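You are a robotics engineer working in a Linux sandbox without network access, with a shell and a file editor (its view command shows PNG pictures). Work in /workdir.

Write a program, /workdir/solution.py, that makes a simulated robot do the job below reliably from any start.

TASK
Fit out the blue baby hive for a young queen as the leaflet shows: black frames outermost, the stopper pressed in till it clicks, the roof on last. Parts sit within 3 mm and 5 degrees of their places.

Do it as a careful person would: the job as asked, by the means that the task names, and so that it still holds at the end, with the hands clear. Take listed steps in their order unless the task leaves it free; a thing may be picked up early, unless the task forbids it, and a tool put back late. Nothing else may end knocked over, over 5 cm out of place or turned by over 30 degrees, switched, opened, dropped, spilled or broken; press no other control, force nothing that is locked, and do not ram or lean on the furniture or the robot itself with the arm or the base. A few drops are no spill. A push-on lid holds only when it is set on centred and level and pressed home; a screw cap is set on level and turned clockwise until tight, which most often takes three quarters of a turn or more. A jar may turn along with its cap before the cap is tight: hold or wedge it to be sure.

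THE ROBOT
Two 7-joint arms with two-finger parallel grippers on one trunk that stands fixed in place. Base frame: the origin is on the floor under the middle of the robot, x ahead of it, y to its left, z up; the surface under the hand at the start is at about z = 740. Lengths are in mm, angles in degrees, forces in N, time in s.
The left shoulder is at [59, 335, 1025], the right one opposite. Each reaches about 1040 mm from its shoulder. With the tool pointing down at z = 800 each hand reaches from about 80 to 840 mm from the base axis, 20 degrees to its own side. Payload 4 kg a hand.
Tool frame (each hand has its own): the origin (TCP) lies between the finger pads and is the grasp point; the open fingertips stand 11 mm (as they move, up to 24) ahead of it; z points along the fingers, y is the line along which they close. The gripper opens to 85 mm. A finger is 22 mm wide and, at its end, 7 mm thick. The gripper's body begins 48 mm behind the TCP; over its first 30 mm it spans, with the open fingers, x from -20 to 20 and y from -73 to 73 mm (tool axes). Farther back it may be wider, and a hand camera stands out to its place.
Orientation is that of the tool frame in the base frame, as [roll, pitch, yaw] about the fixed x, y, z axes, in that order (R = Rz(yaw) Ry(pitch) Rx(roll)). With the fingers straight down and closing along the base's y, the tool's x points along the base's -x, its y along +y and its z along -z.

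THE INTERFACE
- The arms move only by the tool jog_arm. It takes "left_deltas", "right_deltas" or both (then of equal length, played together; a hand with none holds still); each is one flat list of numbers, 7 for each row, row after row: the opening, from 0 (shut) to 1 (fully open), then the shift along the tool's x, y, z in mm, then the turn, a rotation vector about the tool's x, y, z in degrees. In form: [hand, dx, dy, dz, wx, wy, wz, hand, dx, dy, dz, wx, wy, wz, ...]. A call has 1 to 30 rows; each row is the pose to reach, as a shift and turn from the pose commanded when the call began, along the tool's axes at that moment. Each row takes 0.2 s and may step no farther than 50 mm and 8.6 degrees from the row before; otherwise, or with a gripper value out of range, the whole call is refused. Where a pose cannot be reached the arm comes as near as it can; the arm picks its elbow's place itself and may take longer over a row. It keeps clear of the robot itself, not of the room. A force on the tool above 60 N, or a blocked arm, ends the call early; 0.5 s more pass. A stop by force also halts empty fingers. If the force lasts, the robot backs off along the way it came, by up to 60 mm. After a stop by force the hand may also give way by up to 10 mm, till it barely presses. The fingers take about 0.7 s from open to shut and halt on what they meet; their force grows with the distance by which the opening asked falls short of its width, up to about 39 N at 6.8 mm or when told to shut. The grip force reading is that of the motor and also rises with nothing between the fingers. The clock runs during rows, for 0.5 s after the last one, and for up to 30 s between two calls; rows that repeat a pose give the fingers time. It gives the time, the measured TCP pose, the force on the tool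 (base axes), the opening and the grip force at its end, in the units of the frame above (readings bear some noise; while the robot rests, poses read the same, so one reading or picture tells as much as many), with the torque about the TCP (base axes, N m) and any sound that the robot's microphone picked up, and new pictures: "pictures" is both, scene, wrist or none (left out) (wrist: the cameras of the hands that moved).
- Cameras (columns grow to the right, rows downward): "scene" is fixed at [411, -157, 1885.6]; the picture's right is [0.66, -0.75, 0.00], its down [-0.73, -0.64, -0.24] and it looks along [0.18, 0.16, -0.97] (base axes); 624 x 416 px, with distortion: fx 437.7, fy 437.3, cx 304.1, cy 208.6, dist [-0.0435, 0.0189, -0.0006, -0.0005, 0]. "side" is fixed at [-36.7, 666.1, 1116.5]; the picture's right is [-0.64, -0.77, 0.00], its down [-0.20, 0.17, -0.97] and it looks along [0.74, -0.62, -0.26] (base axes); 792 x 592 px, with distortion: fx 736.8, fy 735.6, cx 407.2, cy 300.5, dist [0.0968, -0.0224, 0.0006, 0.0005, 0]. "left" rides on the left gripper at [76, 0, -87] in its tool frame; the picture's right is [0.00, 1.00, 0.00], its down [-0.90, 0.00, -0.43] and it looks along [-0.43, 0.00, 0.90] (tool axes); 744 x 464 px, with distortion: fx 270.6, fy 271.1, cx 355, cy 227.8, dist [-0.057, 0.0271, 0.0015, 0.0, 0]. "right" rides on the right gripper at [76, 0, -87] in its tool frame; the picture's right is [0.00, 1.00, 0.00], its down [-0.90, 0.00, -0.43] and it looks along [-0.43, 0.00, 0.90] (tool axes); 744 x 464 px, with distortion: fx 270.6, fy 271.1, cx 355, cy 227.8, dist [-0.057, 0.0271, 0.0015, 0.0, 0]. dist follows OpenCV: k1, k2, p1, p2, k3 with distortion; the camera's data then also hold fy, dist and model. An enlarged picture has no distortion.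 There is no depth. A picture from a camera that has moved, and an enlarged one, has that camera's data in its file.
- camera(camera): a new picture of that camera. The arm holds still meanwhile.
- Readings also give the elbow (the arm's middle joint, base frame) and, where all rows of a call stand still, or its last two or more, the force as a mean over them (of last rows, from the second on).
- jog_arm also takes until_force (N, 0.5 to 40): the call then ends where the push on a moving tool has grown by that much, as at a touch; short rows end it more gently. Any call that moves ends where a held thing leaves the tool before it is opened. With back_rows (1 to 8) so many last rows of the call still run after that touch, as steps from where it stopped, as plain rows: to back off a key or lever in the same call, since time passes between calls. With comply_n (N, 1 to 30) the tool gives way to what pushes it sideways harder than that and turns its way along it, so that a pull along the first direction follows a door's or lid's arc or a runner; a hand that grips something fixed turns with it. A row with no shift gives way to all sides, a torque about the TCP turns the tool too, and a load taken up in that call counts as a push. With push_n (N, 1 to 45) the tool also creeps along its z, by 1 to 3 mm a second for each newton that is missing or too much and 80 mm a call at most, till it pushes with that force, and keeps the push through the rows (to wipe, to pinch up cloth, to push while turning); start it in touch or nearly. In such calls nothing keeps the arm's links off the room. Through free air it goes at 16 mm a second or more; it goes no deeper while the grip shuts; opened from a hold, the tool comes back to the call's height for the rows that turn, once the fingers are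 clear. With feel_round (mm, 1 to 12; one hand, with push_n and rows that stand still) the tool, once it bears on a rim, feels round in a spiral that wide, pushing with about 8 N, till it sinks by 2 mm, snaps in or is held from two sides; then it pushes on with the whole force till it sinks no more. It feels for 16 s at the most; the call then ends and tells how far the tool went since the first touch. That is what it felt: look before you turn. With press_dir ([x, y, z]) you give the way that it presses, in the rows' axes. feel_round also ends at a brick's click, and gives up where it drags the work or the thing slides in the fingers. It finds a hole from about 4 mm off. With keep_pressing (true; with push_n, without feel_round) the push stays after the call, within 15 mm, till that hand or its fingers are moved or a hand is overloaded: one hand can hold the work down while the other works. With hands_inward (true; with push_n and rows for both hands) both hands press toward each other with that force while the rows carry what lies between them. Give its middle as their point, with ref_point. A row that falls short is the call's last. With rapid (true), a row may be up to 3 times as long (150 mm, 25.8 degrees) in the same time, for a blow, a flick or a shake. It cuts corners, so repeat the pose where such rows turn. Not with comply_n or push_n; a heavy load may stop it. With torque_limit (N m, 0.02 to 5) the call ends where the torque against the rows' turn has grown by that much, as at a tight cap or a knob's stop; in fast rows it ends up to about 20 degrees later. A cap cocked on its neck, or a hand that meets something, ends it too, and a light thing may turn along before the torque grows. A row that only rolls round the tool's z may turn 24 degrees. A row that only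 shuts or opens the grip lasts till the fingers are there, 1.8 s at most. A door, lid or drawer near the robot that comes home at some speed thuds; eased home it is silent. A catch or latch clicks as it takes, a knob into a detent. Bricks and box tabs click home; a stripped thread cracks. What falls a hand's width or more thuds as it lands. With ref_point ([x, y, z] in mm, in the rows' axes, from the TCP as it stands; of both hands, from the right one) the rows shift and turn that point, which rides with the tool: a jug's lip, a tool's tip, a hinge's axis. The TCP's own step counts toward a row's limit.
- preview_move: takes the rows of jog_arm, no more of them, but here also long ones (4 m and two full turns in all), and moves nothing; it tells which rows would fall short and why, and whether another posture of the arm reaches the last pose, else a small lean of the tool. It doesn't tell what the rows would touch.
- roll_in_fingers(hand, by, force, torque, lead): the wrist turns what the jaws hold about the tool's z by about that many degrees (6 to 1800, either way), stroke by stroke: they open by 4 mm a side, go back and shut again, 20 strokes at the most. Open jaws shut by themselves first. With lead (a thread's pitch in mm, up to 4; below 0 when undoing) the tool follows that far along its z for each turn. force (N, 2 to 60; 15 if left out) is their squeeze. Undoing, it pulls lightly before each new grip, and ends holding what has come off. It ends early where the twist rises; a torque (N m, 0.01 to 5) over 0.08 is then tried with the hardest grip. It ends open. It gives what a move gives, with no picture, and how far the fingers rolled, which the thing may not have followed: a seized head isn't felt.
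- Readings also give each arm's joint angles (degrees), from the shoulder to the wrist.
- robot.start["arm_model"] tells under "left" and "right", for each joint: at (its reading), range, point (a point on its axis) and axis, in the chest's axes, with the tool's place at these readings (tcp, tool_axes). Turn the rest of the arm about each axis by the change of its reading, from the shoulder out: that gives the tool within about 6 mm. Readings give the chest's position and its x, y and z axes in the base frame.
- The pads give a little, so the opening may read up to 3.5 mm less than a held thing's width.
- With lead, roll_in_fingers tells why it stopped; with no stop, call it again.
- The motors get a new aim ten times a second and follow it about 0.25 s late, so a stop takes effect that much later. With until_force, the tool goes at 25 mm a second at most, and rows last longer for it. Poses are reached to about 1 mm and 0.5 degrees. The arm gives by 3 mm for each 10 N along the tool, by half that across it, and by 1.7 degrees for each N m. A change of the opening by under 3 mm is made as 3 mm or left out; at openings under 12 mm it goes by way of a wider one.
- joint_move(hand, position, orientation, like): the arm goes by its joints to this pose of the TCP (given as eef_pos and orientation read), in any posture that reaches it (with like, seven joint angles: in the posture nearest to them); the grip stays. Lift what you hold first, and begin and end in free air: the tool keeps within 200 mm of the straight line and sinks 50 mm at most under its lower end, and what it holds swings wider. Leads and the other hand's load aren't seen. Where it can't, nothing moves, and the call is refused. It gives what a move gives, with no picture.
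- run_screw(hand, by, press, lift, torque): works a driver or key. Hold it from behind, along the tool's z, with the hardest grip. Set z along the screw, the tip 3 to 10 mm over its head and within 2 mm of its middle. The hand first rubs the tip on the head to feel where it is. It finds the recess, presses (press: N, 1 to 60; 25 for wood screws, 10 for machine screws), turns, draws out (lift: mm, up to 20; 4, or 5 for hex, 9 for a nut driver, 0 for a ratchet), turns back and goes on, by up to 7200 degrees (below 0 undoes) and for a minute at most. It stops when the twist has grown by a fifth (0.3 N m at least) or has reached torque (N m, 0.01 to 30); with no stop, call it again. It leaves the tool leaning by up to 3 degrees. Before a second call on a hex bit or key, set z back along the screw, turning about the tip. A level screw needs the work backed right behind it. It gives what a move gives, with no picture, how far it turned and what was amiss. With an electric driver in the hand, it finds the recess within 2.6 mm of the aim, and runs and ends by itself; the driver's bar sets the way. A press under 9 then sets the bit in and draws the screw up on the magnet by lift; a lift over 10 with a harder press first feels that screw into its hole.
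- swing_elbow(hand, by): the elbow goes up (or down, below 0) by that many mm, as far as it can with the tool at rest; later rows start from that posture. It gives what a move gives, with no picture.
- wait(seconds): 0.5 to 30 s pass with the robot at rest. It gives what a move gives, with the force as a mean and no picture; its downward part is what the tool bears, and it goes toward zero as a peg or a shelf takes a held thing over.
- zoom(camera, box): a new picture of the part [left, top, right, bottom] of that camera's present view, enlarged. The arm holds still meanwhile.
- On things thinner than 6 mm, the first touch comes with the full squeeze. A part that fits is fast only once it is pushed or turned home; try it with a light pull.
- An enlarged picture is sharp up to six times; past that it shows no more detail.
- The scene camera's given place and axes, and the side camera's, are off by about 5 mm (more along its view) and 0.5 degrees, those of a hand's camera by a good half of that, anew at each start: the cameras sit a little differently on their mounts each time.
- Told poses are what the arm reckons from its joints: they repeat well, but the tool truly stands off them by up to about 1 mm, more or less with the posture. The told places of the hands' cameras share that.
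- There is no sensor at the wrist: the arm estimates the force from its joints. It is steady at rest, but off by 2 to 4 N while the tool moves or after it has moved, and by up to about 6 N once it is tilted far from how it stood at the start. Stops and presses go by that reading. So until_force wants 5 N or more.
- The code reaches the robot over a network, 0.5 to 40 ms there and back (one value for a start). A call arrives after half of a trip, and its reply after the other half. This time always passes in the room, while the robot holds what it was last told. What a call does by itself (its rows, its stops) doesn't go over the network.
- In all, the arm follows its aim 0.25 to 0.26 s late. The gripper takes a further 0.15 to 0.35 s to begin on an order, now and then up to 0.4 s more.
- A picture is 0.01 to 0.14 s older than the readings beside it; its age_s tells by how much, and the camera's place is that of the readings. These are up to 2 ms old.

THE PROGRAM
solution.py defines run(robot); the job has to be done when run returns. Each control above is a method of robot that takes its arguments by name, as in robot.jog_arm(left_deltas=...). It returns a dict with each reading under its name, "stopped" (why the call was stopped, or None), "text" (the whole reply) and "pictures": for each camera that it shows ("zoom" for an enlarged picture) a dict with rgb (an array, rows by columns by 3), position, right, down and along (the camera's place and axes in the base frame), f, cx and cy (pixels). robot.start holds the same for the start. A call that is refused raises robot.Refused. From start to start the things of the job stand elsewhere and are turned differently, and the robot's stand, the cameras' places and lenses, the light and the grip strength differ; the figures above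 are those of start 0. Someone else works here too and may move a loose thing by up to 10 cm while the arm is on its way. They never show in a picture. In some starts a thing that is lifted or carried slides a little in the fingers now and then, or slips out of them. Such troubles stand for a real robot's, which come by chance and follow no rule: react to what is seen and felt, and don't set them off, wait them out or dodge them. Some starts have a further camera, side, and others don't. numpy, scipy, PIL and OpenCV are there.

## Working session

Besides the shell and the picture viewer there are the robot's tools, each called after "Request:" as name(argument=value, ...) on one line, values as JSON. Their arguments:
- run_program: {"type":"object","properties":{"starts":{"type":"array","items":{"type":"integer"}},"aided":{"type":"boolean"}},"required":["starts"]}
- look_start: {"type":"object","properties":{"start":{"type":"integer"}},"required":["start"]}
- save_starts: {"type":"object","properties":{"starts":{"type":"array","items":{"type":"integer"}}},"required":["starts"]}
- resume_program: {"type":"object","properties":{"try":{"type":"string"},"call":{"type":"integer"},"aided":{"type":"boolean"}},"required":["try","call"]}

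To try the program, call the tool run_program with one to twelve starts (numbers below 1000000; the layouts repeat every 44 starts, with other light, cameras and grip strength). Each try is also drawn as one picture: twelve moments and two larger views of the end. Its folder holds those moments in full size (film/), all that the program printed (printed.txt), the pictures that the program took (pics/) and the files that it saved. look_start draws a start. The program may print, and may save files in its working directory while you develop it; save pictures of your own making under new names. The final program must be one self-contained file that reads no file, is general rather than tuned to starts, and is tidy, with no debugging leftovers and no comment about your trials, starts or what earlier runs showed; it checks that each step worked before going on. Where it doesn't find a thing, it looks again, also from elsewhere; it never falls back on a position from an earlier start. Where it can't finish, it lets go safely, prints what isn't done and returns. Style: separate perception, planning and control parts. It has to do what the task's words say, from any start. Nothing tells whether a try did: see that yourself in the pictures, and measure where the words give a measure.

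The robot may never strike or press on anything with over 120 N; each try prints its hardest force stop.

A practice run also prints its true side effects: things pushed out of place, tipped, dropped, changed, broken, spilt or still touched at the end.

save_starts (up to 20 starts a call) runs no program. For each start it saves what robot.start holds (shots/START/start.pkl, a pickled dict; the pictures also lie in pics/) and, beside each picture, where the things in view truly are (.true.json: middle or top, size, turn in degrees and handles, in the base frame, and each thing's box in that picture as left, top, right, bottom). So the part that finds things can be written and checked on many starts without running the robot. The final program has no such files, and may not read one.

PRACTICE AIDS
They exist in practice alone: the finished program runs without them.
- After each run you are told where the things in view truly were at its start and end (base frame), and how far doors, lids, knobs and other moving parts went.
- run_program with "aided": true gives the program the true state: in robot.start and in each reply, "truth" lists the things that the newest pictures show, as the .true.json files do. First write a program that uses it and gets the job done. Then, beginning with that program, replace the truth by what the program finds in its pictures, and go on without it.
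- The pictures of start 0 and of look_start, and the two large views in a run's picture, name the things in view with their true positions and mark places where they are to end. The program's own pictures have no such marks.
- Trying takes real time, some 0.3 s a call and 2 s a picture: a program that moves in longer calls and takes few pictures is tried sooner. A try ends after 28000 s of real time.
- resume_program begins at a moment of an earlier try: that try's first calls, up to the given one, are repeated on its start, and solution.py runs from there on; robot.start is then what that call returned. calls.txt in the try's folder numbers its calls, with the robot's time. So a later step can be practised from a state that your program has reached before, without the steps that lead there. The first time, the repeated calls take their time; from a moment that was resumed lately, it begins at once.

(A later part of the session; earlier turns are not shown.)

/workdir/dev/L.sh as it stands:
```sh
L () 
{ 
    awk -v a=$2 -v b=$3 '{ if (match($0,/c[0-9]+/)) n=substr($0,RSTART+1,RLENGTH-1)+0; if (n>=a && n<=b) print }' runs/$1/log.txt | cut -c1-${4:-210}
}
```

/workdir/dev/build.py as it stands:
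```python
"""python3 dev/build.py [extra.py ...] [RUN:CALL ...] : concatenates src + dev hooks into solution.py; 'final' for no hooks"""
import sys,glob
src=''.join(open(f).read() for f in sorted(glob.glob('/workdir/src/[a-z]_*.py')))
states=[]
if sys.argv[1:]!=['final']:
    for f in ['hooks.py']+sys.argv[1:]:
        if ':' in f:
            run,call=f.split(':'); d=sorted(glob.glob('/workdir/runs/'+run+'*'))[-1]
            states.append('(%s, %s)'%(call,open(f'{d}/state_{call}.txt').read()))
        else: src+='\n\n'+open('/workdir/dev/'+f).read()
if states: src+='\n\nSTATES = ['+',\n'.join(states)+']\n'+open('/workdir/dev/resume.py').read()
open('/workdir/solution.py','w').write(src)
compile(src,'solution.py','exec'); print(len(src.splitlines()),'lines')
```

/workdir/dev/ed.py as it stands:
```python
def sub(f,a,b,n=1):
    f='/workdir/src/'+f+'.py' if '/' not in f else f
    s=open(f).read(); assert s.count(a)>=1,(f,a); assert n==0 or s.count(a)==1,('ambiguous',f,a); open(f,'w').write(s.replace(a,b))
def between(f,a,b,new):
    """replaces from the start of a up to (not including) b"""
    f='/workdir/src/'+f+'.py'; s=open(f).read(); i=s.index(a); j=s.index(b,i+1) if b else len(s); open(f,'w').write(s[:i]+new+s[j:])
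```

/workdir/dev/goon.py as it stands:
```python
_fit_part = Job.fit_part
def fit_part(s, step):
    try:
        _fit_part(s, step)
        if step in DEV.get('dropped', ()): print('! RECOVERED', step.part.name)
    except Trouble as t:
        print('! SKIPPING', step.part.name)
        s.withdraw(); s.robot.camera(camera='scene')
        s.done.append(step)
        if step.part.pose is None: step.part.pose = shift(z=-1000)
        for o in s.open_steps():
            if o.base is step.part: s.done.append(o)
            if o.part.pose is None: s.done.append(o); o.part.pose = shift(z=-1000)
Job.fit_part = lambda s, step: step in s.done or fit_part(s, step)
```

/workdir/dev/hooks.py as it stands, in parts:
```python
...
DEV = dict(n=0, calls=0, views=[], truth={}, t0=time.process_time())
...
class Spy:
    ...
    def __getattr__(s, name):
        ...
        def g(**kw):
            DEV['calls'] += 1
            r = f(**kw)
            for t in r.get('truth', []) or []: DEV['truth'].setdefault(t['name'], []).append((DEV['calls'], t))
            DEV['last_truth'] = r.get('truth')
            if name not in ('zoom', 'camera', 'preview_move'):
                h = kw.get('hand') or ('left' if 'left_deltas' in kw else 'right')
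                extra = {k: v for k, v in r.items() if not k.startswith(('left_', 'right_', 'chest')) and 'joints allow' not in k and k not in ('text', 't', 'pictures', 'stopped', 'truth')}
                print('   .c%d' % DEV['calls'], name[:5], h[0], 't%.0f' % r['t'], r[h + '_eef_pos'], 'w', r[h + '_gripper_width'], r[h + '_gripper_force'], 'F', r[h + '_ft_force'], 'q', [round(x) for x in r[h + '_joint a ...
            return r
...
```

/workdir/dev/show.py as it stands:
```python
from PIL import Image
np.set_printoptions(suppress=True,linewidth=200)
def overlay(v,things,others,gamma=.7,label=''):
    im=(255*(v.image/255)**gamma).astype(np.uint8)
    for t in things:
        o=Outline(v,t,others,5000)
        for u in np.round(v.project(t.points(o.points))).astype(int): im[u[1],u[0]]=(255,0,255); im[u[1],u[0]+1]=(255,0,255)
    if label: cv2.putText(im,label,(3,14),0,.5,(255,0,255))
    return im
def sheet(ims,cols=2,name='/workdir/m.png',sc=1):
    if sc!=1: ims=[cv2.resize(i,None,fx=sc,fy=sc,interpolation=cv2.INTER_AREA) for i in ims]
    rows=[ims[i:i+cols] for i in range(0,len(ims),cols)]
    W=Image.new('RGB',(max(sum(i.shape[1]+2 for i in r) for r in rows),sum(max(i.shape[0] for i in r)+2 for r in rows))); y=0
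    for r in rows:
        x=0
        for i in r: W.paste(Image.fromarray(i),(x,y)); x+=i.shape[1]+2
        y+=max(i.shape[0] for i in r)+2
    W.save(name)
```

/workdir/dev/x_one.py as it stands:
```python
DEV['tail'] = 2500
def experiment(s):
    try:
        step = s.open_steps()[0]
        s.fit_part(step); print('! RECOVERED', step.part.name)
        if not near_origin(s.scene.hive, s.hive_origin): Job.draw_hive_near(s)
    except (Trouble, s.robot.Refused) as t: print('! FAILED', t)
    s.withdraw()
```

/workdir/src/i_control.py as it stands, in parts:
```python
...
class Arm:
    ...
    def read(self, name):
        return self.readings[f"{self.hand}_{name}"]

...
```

```bash
cd /workdir; python3 - <<'EOF'
import numpy as np
for r,c in [('025_start9',931),('025_start4',853),('025_start4',80)]:
    s=eval(open(f'runs/{r}/state_{c}.txt').read())
    print(r,c,[np.array(a[1])[:3,3].round() for a in s['arms']], s['done'])
EOF
. dev/L.sh; L 025_start9 926 933; sed -n 928,934p runs/025_start9/calls.txt | cut -c1-200; head -5 runs/030_start9/log.txt | cut -c1-200;  head -5 runs/031_start4/log.txt | cut -c1-200; L 025_start4 850 855; sed -n 850,856p runs/025_start4/calls.txt | cut -c1-200
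```

```text
025_start9 931 [array([ 730.,   73., 1021.]), array([ 583., -251.,  954.])] [0, 1, 2, 3, 4, 5, 6]
025_start4 853 [array([619.,  23., 927.]), array([ 569., -270.,  952.])] [0, 1, 2, 3, 4]
025_start4 80 [array([ 636.,  107., 1026.]), array([ 569., -269.,  952.])] []
   .c926 jog_a l t1917 [755.5, 180.2, 897.9] w 31.6 0.0 F [-0.6, 0.7, -0.3] q [-15, 56, -58, 88, 95, 48, -78]   
   .c927 jog_a l t1919 [755.3, 179.8, 858.4] w 31.6 0.1 F [-0.5, 0.4, 0.6] q [-14, 59, -55, 90, 101, 46, -84] {'until_force': 6.0}  
   .c928 jog_a l t1920 [755.3, 179.8, 858.2] w 18.0 43.0 F [-0.4, 0.3, 0.6] q [-13, 59, -55, 90, 101, 46, -84]   
   .c929 jog_a l t1922 [755.1, 180.2, 883.5] w 18.0 42.6 F [-0.4, 0.6, -1.4] q [-14, 58, -58, 89, 97, 47, -80]   
   .c930 jog_a l t1926 [731.4, 72.8, 982.2] w 25.7 0.1 F [-0.9, 0.6, 0.1] q [-2, 51, -62, 79, 85, 58, -73]   {'heard': 'thud'}
! c930 DROP comb frame at [737.  73. 925.]
DROP comb frame at [737.  73. 925.]
   .c931 jog_a l t1928 [731.1, 72.8, 1022.6] w 25.7 0.0 F [0.3, 0.4, -0.4] q [-3, 50, -64, 75, 81, 62, -68]   
   .c932 jog_a r t1932 [520.1, -339.9, 1039.7] w 85.2 0.0 F [-0.7, 0.0, 1.6] q [-80, 18, -93, 121, 54, 28, -48]   
   .c933 jog_a r t1933 [520.1, -339.9, 1039.6] w 85.2 0.1 F [-0.7, 0.0, 1.6] q [-80, 18, -93, 121, 54, 28, -48]   
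928 1934.7 s jog_arm
929 1939.0 s jog_arm
930 1939.9 s jog_arm
931 1939.9 s zoom
932 1943.7 s jog_arm
933 1944.5 s jog_arm
934 1944.5 s zoom
c80 v0 ====== queen excluder
   .c81 jog_a r t1941 [537.0, -340.1, 1066.3] w 84.9 0.1 F [-2.1, -1.7, 1.4] q [-78, 19, -93, 116, 50, 33, -44]   
   .c82 jog_a r t1942 [537.0, -340.1, 1066.3] w 84.9 0.1 F [-2.2, -1.8, 1.3] q [-78, 19, -93, 116, 50, 33, -44]   
   .c83 joint r t1947 [568.4, -270.0, 1042.7] w 84.9 0.0 F [-2.8, -2.5, 1.6] q [-67, 49, -62, 109, 128, -40, -57]   
   .c84 jog_a r t1948 [568.6, -269.8, 982.7] w 84.9 0.1 F [-3.4, -4.0, 2.3] q [-65, 58, -60, 112, 129, -34, -49]   
c931 v0 ====== comb frame
   .c932 jog_a r t1872 [568.2, -270.0, 981.3] w 85.1 0.1 F [1.6, 1.5, -0.9] q [-69, 97, -105, 112, 61, 38, 30]   
   .c933 jog_a r t1873 [568.6, -270.3, 1042.8] w 85.1 0.0 F [1.0, 1.5, -1.0] q [-68, 91, -110, 109, 57, 41, 27]   
   .c934 joint r t1878 [582.9, -250.6, 1042.8] w 85.1 0.1 F [1.4, 0.5, -0.4] q [-64, 50, -64, 111, 124, -33, -55]   
   .c935 jog_a r t1880 [583.2, -250.5, 982.7] w 85.1 0.1 F [1.1, 1.6, 0.3] q [-64, 59, -63, 113, 124, -27, -46]   
   .c850 jog_a l t1885 [619.0, 22.9, 926.2] w 85.1 0.0 F [-0.7, 0.6, 1.4] q [3, 52, -64, 87, 79, 65, -83]   
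   .c851 jog_a l t1886 [619.0, 22.9, 926.4] w 85.1 0.1 F [-0.8, 0.6, 1.5] q [3, 52, -64, 87, 80, 65, -83]   
c853 v193 track hive True ['0.90/0.95/4056'] [689.7 -35.8 740.4 | -0.4 -0.1 -92.7]
c853 v193 track hive True ['0.80/0.75/4196', '0.84/0.95/4200'] [690.1 -36.2 740.3 | -0.2 0.0 -92.7]
c853 v193 inspect black frame True [ 0.01 -0.07 -0.17  0.34  0.18 -0.04]
! RECOVERED black frame
c853 v193 ====== comb frame
c853 v193 plan comb frame L own w18.0 ax0 cost 0.0 skew0 open32 [753.7 185.1 857.2 | -178.2 -39.7 0.1] (array([ 0.,  0., -0.]), array([ 0.,  0., -0.])) cpu 0.1
   .c854 jog_a l t1890 [755.8, 105.3, 897.3] w 85.1 0.0 F [-0.4, 0.1, 0.5] q [-2, 58, -56, 80, 92, 55, -82]   
   .c855 jog_a l t1891 [755.7, 104.9, 894.8] w 85.1 0.1 F [-0.2, 0.5, 0.8] q [-2, 58, -56, 80, 93, 55, -82]   
850 1886.1 s zoom
851 1886.2 s zoom
852 1890.1 s jog_arm
853 1891.0 s jog_arm
854 1891.0 s zoom
855 1892.8 s jog_arm
856 1893.8 s jog_arm
```

```bash
cd /workdir; python3 - <<'EOF'
import sys; sys.path.insert(0,'dev')
from ed import *
sub('/workdir/dev/hooks.py','''            DEV['calls'] += 1
            r = f(**kw)
''','''            r = f(**kw)
            DEV['calls'] += 1
''')
EOF
sed -n 920,929p runs/025_start9/calls.txt; sed -n 846,852p runs/025_start4/calls.txt; . dev/L.sh; L 025_start4 853 1000 200 | grep -v "^   \.c" | head -40; python3 dev/build.py trace.py x_one.py 025_start9:931 025_start4:853
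```

```text
920 1916.6 s jog_arm
921 1918.9 s jog_arm
922 1920.4 s jog_arm
923 1922.5 s jog_arm
924 1925.7 s jog_arm
925 1927.6 s jog_arm
926 1931.8 s jog_arm
927 1932.8 s jog_arm
928 1934.7 s jog_arm
929 1939.0 s jog_arm
846 1883.4 s jog_arm
847 1883.4 s zoom
848 1885.2 s jog_arm
849 1886.1 s jog_arm
850 1886.1 s zoom
851 1886.2 s zoom
852 1890.1 s jog_arm
c853 v193 track hive True ['0.90/0.95/4056'] [689.7 -35.8 740.4 | -0.4 -0.1 -92.7]
c853 v193 track hive True ['0.80/0.75/4196', '0.84/0.95/4200'] [690.1 -36.2 740.3 | -0.2 0.0 -92.7]
c853 v193 inspect black frame True [ 0.01 -0.07 -0.17  0.34  0.18 -0.04]
! RECOVERED black frame
c853 v193 ====== comb frame
c853 v193 plan comb frame L own w18.0 ax0 cost 0.0 skew0 open32 [753.7 185.1 857.2 | -178.2 -39.7 0.1] (array([ 0.,  0., -0.]), array([ 0.,  0., -0.])) cpu 0.1
c856 v194 confirm comb frame True [763.0 182.7 758.3 | -0.1 0.1 -90.7] 0.70/0.90/768
c859 v195 confirm comb frame True [763.1 182.7 758.3 | -0.0 0.2 -90.5] 0.98/1.00/246
! take_up failed c863
c863 v195 plan comb frame L own w18.0 ax0 cost 0.0 skew0 open32 [756.2 182.4 857.7 | -179.7 -40.0 -0.7] (array([ 0., -0., -0.]), array([ 0., -0., -0.])) cpu 0.5
c867 v196 confirm comb frame True [763.1 182.8 758.0 | -0.1 0.1 -90.5] 0.74/0.96/735
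c870 v197 confirm comb frame True [763.1 182.8 758.3 | -0.1 0.1 -90.5] 0.98/1.00/246
! take_up failed c874
c874 v197 plan comb frame L own w18.0 ax0 cost 0.0 skew3 open50 [756.4 182.6 857.6 | 153.9 -31.4 42.9] (array([ 0., -0., -0.]), array([ 0., -0., -0.])) cpu 4.2
! plan L own w18.0 ax0 cost 0.0 skew3 open50
c878 v198 confirm comb frame True [763.2 182.9 758.2 | -0.1 0.1 -90.4] 0.94/1.00/213
c881 v199 confirm comb frame True [763.2 182.8 758.3 | -0.0 -0.0 -90.4] 0.79/0.99/780
! take_up failed c885
c885 v199 plan comb frame L own w18.0 ax0 cost 0.0 skew4 open50 [756.3 182.9 857.6 | -153.8 -31.3 -43.9] (array([ 0., -0., -0.]), array([ 0., -0., -0.])) cpu 4.6
! plan L own w18.0 ax0 cost 0.0 skew4 open50
c889 v200 confirm comb frame True [763.1 182.6 758.3 | -0.3 0.2 -90.3] 0.70/0.96/873
c892 v201 confirm comb frame True [763.1 182.5 758.3 | -0.1 0.1 -90.4] 0.78/1.00/777
! take_up failed c899
c899 v201 plan comb frame L own w18.0 ax0 cost 0.0 skew0 open32 [756.4 182.4 857.6 | -179.9 -39.9 -0.5] (array([ 0., -0., -0.]), array([ 0., -0., -0.])) cpu 5.6
c903 v202 confirm comb frame True [765.9 190.8 758.7 | -0.0 0.2 -88.4] 0.76/0.96/639
c906 v203 confirm comb frame True [765.8 190.8 758.5 | 0.1 0.1 -88.4] 0.98/1.00/246
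! c911 DROP comb frame at [693.  23. 924.]
DROP comb frame at [693.  23. 924.]
c928 v207 track hive True ['0.73/0.80/3912', '0.76/0.65/4440', '0.81/0.87/4220', '0.82/0.92/4408'] [690.4 -36.0 740.1 | -0.2 0.2 -92.6]
c928 v207 track comb board True ['0.76/0.97/1064', '0.79/0.96/3184', '0.67/0.89/4256', '0.73/0.97/2908'] 
c928 v207   hunt comb frame [692.0 22.4 762.2 | -0.2 -0.5 -92.5] [692.11  22.71 804.71] 0.74/0.93/1980
c928 v207   hunt comb frame [691.9 22.2 762.2 | -0.1 -0.6 -92.5] [692.07  22.63 804.75] 0.73/0.93/1953
c928 v207   hunt comb frame [691.3 23.8 850.6 | 177.6 3.2 87.8] [692.96  21.41 808.21] 0.55/0.92/2931
c928 v207   hunt comb frame [700.3 26.3 762.6 | 0.3 -2.5 87.6] [700.43  24.46 805.05] 0.67/0.88/2019
c940 v211   hunt comb frame [692.2 23.0 761.7 | 0.0 -0.1 -92.4] [692.19  23.11 804.16] 0.74/0.92/1974
c940 v211   hunt comb frame [692.1 22.6 761.6 | 0.0 -0.3 -92.4] [692.08  22.9  804.14] 0.74/0.91/1971
c940 v211   hunt comb frame [692.0 22.6 761.6 | -0.1 -0.4 -92.5] [692.07  22.87 804.1 ] 0.74/0.92/1971
c940 v211   hunt comb frame [692.1 22.3 761.6 | -0.0 -0.6 -92.4] [692.09  22.72 804.12] 0.74/0.91/1974
! located c940 v211 comb frame [692.  23. 804.] lean 0 err 0.3 tilt 0
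c940 v211 plan comb frame L own w18.0 ax0 cost 1.5 skew10 open32 [689.9 18.4 861.3 | -165.1 -30.0 -2.4] (array([ 0.,  0., -0.]), array([ 0.,  0., -0.])) cpu 1.7
2827 lines
```

Request:
resume_program(try="025_start9", call=925, aided=true)

```text
start 9: the program ran to its end; ended at 2149 s after 108 calls; force stops 0; side effects: none; picture: runs/032_start9/film.png
truly, at the start (base frame, mm): baby hive middle [734.0, -25.0, 797.0], turned -107.0 degrees; queen excluder middle [609.0, 330.0, 796.0], turned -92.0 degrees; feeder middle [612.0, 398.0, 796.0], turned -92.0 degrees; fondant block middle [643.0, 175.0, 784.0], turned -92.0 degrees; entrance slide middle [639.0, 257.0, 774.0], turned -92.0 degrees; fondant block middle [573.0, 178.0, 784.0], turned -92.0 degrees; vent slide middle [569.0, 260.0, 774.0], turned -92.0 degrees; foundation frame middle [767.0, 330.0, 800.0], turned -92.0 degrees; comb frame middle [769.0, 380.0, 800.0], turned -92.0 degrees; comb frame middle [763.0, 230.0, 800.0], turned -92.0 degrees; comb frame middle [761.0, 180.0, 800.0], turned -92.0 degrees; foundation frame middle [765.0, 280.0, 800.0], turned -92.0 degrees; inner cover middle [587.0, -322.0, 759.0], turned -91.0 degrees; hive roof middle [745.0, -350.0, 777.0], turned -91.0 degrees; feed hole stopper middle [584.0, -473.0, 757.0], turned -91.0 degrees
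truly, at the end (base frame, mm): baby hive middle [702.0, -20.0, 797.0], turned -94.0 degrees; queen excluder middle [707.0, -95.0, 798.0], turned -95.0 degrees; feeder middle [705.0, -120.0, 798.0], turned -94.0 degrees; fondant block middle [682.0, -118.0, 790.0], turned -95.0 degrees; entrance slide middle [641.0, 298.0, 774.0], turned -92.0 degrees; fondant block middle [727.0, -122.0, 790.0], turned -91.0 degrees; vent slide middle [569.0, 260.0, 774.0], turned -92.0 degrees; foundation frame middle [722.0, 74.0, 804.0], turned -95.0 degrees; comb frame middle [719.0, 38.0, 804.0], turned 86.0 degrees; comb frame middle [745.0, 114.0, 782.0], turned -94.0 degrees; comb frame middle [712.0, -34.0, 804.0], turned 85.0 degrees; foundation frame middle [765.0, 280.0, 800.0], turned -92.0 degrees; inner cover middle [587.0, -322.0, 759.0], turned -91.0 degrees; hive roof middle [745.0, -350.0, 777.0], turned -91.0 degrees; feed hole stopper middle [584.0, -473.0, 757.0], turned -91.0 degrees; roof board middle [675.0, -349.0, 744.0], turned -91.0 degrees
! located c964 v10 comb frame [772. 195. 792.] lean 84 err 1.6 tilt 84
! plan L any w10.6 ax2 cost 28.9 skew0 open25
! meet c984 v15 w18.0 ax0
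! RECOVERED comb frame
```

Request:
resume_program(try="025_start4", call=851, aided=true)

```text
start 4: the program ran to its end; ended at 1942 s after 54 calls; force stops 0; side effects: hive feeder was dropped, not set down; hive fondant1 was dropped, not set down; hive fondant0 was dropped, not set down; picture: runs/033_start4/film.png
truly, at the start (base frame, mm): baby hive middle [710.0, -11.0, 797.0], turned -86.0 degrees; queen excluder middle [599.0, 325.0, 796.0], turned -88.0 degrees; feeder middle [597.0, 393.0, 796.0], turned -88.0 degrees; fondant block middle [643.0, 173.0, 784.0], turned -88.0 degrees; entrance slide middle [634.0, 254.0, 774.0], turned -88.0 degrees; fondant block middle [573.0, 171.0, 784.0], turned -88.0 degrees; vent slide middle [564.0, 252.0, 774.0], turned -88.0 degrees; foundation frame middle [757.0, 336.0, 800.0], turned -88.0 degrees; comb frame middle [755.0, 386.0, 800.0], turned -88.0 degrees; comb frame middle [759.0, 236.0, 800.0], turned -88.0 degrees; comb frame middle [761.0, 186.0, 800.0], turned -88.0 degrees; foundation frame middle [758.0, 286.0, 800.0], turned -88.0 degrees; inner cover middle [597.0, -342.0, 759.0], turned -88.0 degrees; hive roof middle [756.0, -362.0, 777.0], turned -88.0 degrees; feed hole stopper middle [602.0, -493.0, 757.0], turned -88.0 degrees
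truly, at the end (base frame, mm): baby hive middle [679.0, -35.0, 797.0], turned -92.0 degrees; queen excluder middle [535.0, 63.0, 742.0], turned 89.0 degrees; feeder middle [676.0, 125.0, 788.0], turned -88.0 degrees; fondant block middle [639.0, 175.0, 784.0], turned -86.0 degrees; entrance slide middle [634.0, 254.0, 774.0], turned -88.0 degrees; fondant block middle [573.0, 199.0, 769.0], turned -89.0 degrees; vent slide middle [563.0, 275.0, 774.0], turned -88.0 degrees; foundation frame middle [757.0, 336.0, 800.0], turned -88.0 degrees; comb frame middle [755.0, 386.0, 800.0], turned -88.0 degrees; comb frame middle [759.0, 236.0, 800.0], turned -88.0 degrees; comb frame middle [691.0, 23.0, 804.0], turned -92.0 degrees; foundation frame middle [758.0, 286.0, 800.0], turned -88.0 degrees; inner cover middle [597.0, -342.0, 759.0], turned -88.0 degrees; hive roof middle [756.0, -362.0, 777.0], turned -88.0 degrees; feed hole stopper middle [602.0, -493.0, 757.0], turned -88.0 degrees
! RECOVERED comb frame
```

```bash
cd /workdir; cat > dev/lint.py <<'EOF'
import ast,re,glob,builtins,collections
src=''.join(open(f).read() for f in sorted(glob.glob('/workdir/src/[a-z]_*.py')))
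tree=ast.parse(src)
names=collections.Counter(n.id for n in ast.walk(tree) if isinstance(n,ast.Name) and isinstance(n.ctx,ast.Load))
attrs=collections.Counter(n.attr for n in ast.walk(tree) if isinstance(n,ast.Attribute) and isinstance(n.ctx,ast.Load))
top=set()
for n in tree.body:
    if isinstance(n,(ast.Import,ast.ImportFrom)): top|={a.asname or a.name for a in n.names}
    elif isinstance(n,(ast.FunctionDef,ast.ClassDef)): top.add(n.name)
    elif isinstance(n,ast.Assign): top|={x.id for t in n.targets for x in ast.walk(t) if isinstance(x,ast.Name)}
print('unused top',[t for t in top if not names[t]])
for c in tree.body:
    if isinstance(c,ast.ClassDef):
        for f in c.body:
            if isinstance(f,ast.FunctionDef) and not attrs[f.name] and not f.name.startswith('__'): print('unused method',c.name,f.name)
st={n.attr for n in ast.walk(tree) if isinstance(n,ast.Attribute) and isinstance(n.ctx,ast.Store)}
print('unused attrs',[a for a in st if not attrs[a]])
def check(f):
    stored={n.id for n in ast.walk(f) if isinstance(n,ast.Name) and isinstance(n.ctx,ast.Store)}|{a.arg for n in ast.walk(f) if isinstance(n,ast.arguments) for a in n.args+n.kwonlyargs+([n.vararg] if n.vararg else [])+([n.kwarg] if n.kwarg else [])}|{n.name for n in ast.walk(f) if isinstance(n,(ast.FunctionDef,ast.ExceptHandler)) and n is not f}
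    loaded={n.id for n in ast.walk(f) if isinstance(n,ast.Name) and isinstance(n.ctx,ast.Load)}
    u=stored-loaded-{'_','self','cls',None}
    if u: print('unused local',f.name,u)
    u=loaded-stored-top-set(dir(builtins))
    if u: print('UNDEFINED',f.name,u)
for n in tree.body:
    if isinstance(n,ast.FunctionDef): check(n)
    if isinstance(n,ast.ClassDef):
        for f in n.body:
            if isinstance(f,ast.FunctionDef): check(f)
L=[len(l) for l in src.splitlines()]
print(len(L),'lines; >100:',sum(l>100 for l in L),'>110:',sum(l>110 for l in L),'>120:',sum(l>120 for l in L),'max',max(L))
EOF
python3 dev/lint.py; sed -n 1,40p dev/g3.py; cat dev/off.py | head -60
```

```text
unused top ['run']
unused attrs []
2665 lines; >100: 89 >110: 15 >120: 0 max 118
"""nominal picks and re-picks from the final places"""
exec(open('/workdir/dev/p3.py').read().split("if __name__=='__main__':\n  for arg in sys.argv[1:]:\n    run,_,ids=arg.partition(':')\n    for call")[0])
for run in sys.argv[1:]:
    f=sorted(glob.glob(rundir(run)+'/state_*.txt'),key=lambda f:int(f.split('_')[-1][:-4]))[0]
    st=eval(open(f).read()); C=chains(run); sc=Scene(); allt=[sc.hive, sc.board, *sc.inner_parts, *sc.top_parts]
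    for t,p in zip(allt,st['poses']): t.pose=np.array(p)
    for step in leaflet(sc):
        part=step.part; ch=(C['right'],C['left']) if part in sc.top_parts else (C['left'],C['right'])
        out=[]
        for k in range(2):
            F=Fetching(step,ch); t0=time.time(); r=F.pick(Surroundings(part,sc.others(part),sc.table,sc.skyline([])))
            out.append('%s %.1fs'%((G_(F,C,r) or 'None').split('[')[0],time.time()-t0)); part.pose=step.target()
        sc.seat(part,step.base); print(run[4:],part.name.ljust(15),' || '.join(out),flush=True)
import time,pickle,sys,json,glob,os
exec(''.join(open(f).read() for f in sorted(glob.glob('/workdir/src/[a-z]_*.py'))))
exec(open('/workdir/dev/show.py').read())
np.set_printoptions(suppress=True,linewidth=220,precision=2)
def P(M): return '[%.1f %.1f %.1f | %.1f %.1f %.1f]' % (*M[:3, 3], *Rotation.from_matrix(M[:3, :3]).as_euler('xyz', degrees=True))
def E(e): return '%.2f/%.2f/%d'%(e.edges,e.colour,e.length)
def rundir(k): return k if os.path.isdir(k) else sorted(glob.glob('/workdir/runs/'+k))[-1]
def records(run):
    out={}
    with open(rundir(run)+'/views.pkl','rb') as f:
        while True:
            try: r=pickle.load(f)
            except EOFError: break
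            out[r['n']]=r
    return out
def V(r,after=False):
    t=r['told']
    v=View(dict(rgb=cv2.imdecode(r['jpg'],1),right=t[:3,0],down=t[:3,1],along=t[:3,2],position=t[:3,3],f=r['f'],cx=r['c'][0],cy=r['c'][1]),np.eye(4),[gripper_at(p,w) for p,w in r['tools']])
    v.pose=r['pose_after'] if after and r.get('after') else r['pose']; v.n=r['n']; return v
def things(r,after=True): return [Thing(n,globals()[s],p) for n,s,p in (r['after'] if after and r.get('after') else r['before'])]
```

```bash
cd /workdir; rm -rf src_v4; cp -r src src_v4; python3 dev/build.py trace.py goon.py; du -sh runs; df -h . | tail -1
```

```text
2807 lines
4.9G	runs
/dev/vda        252G  6.5G   75G   8% /
```

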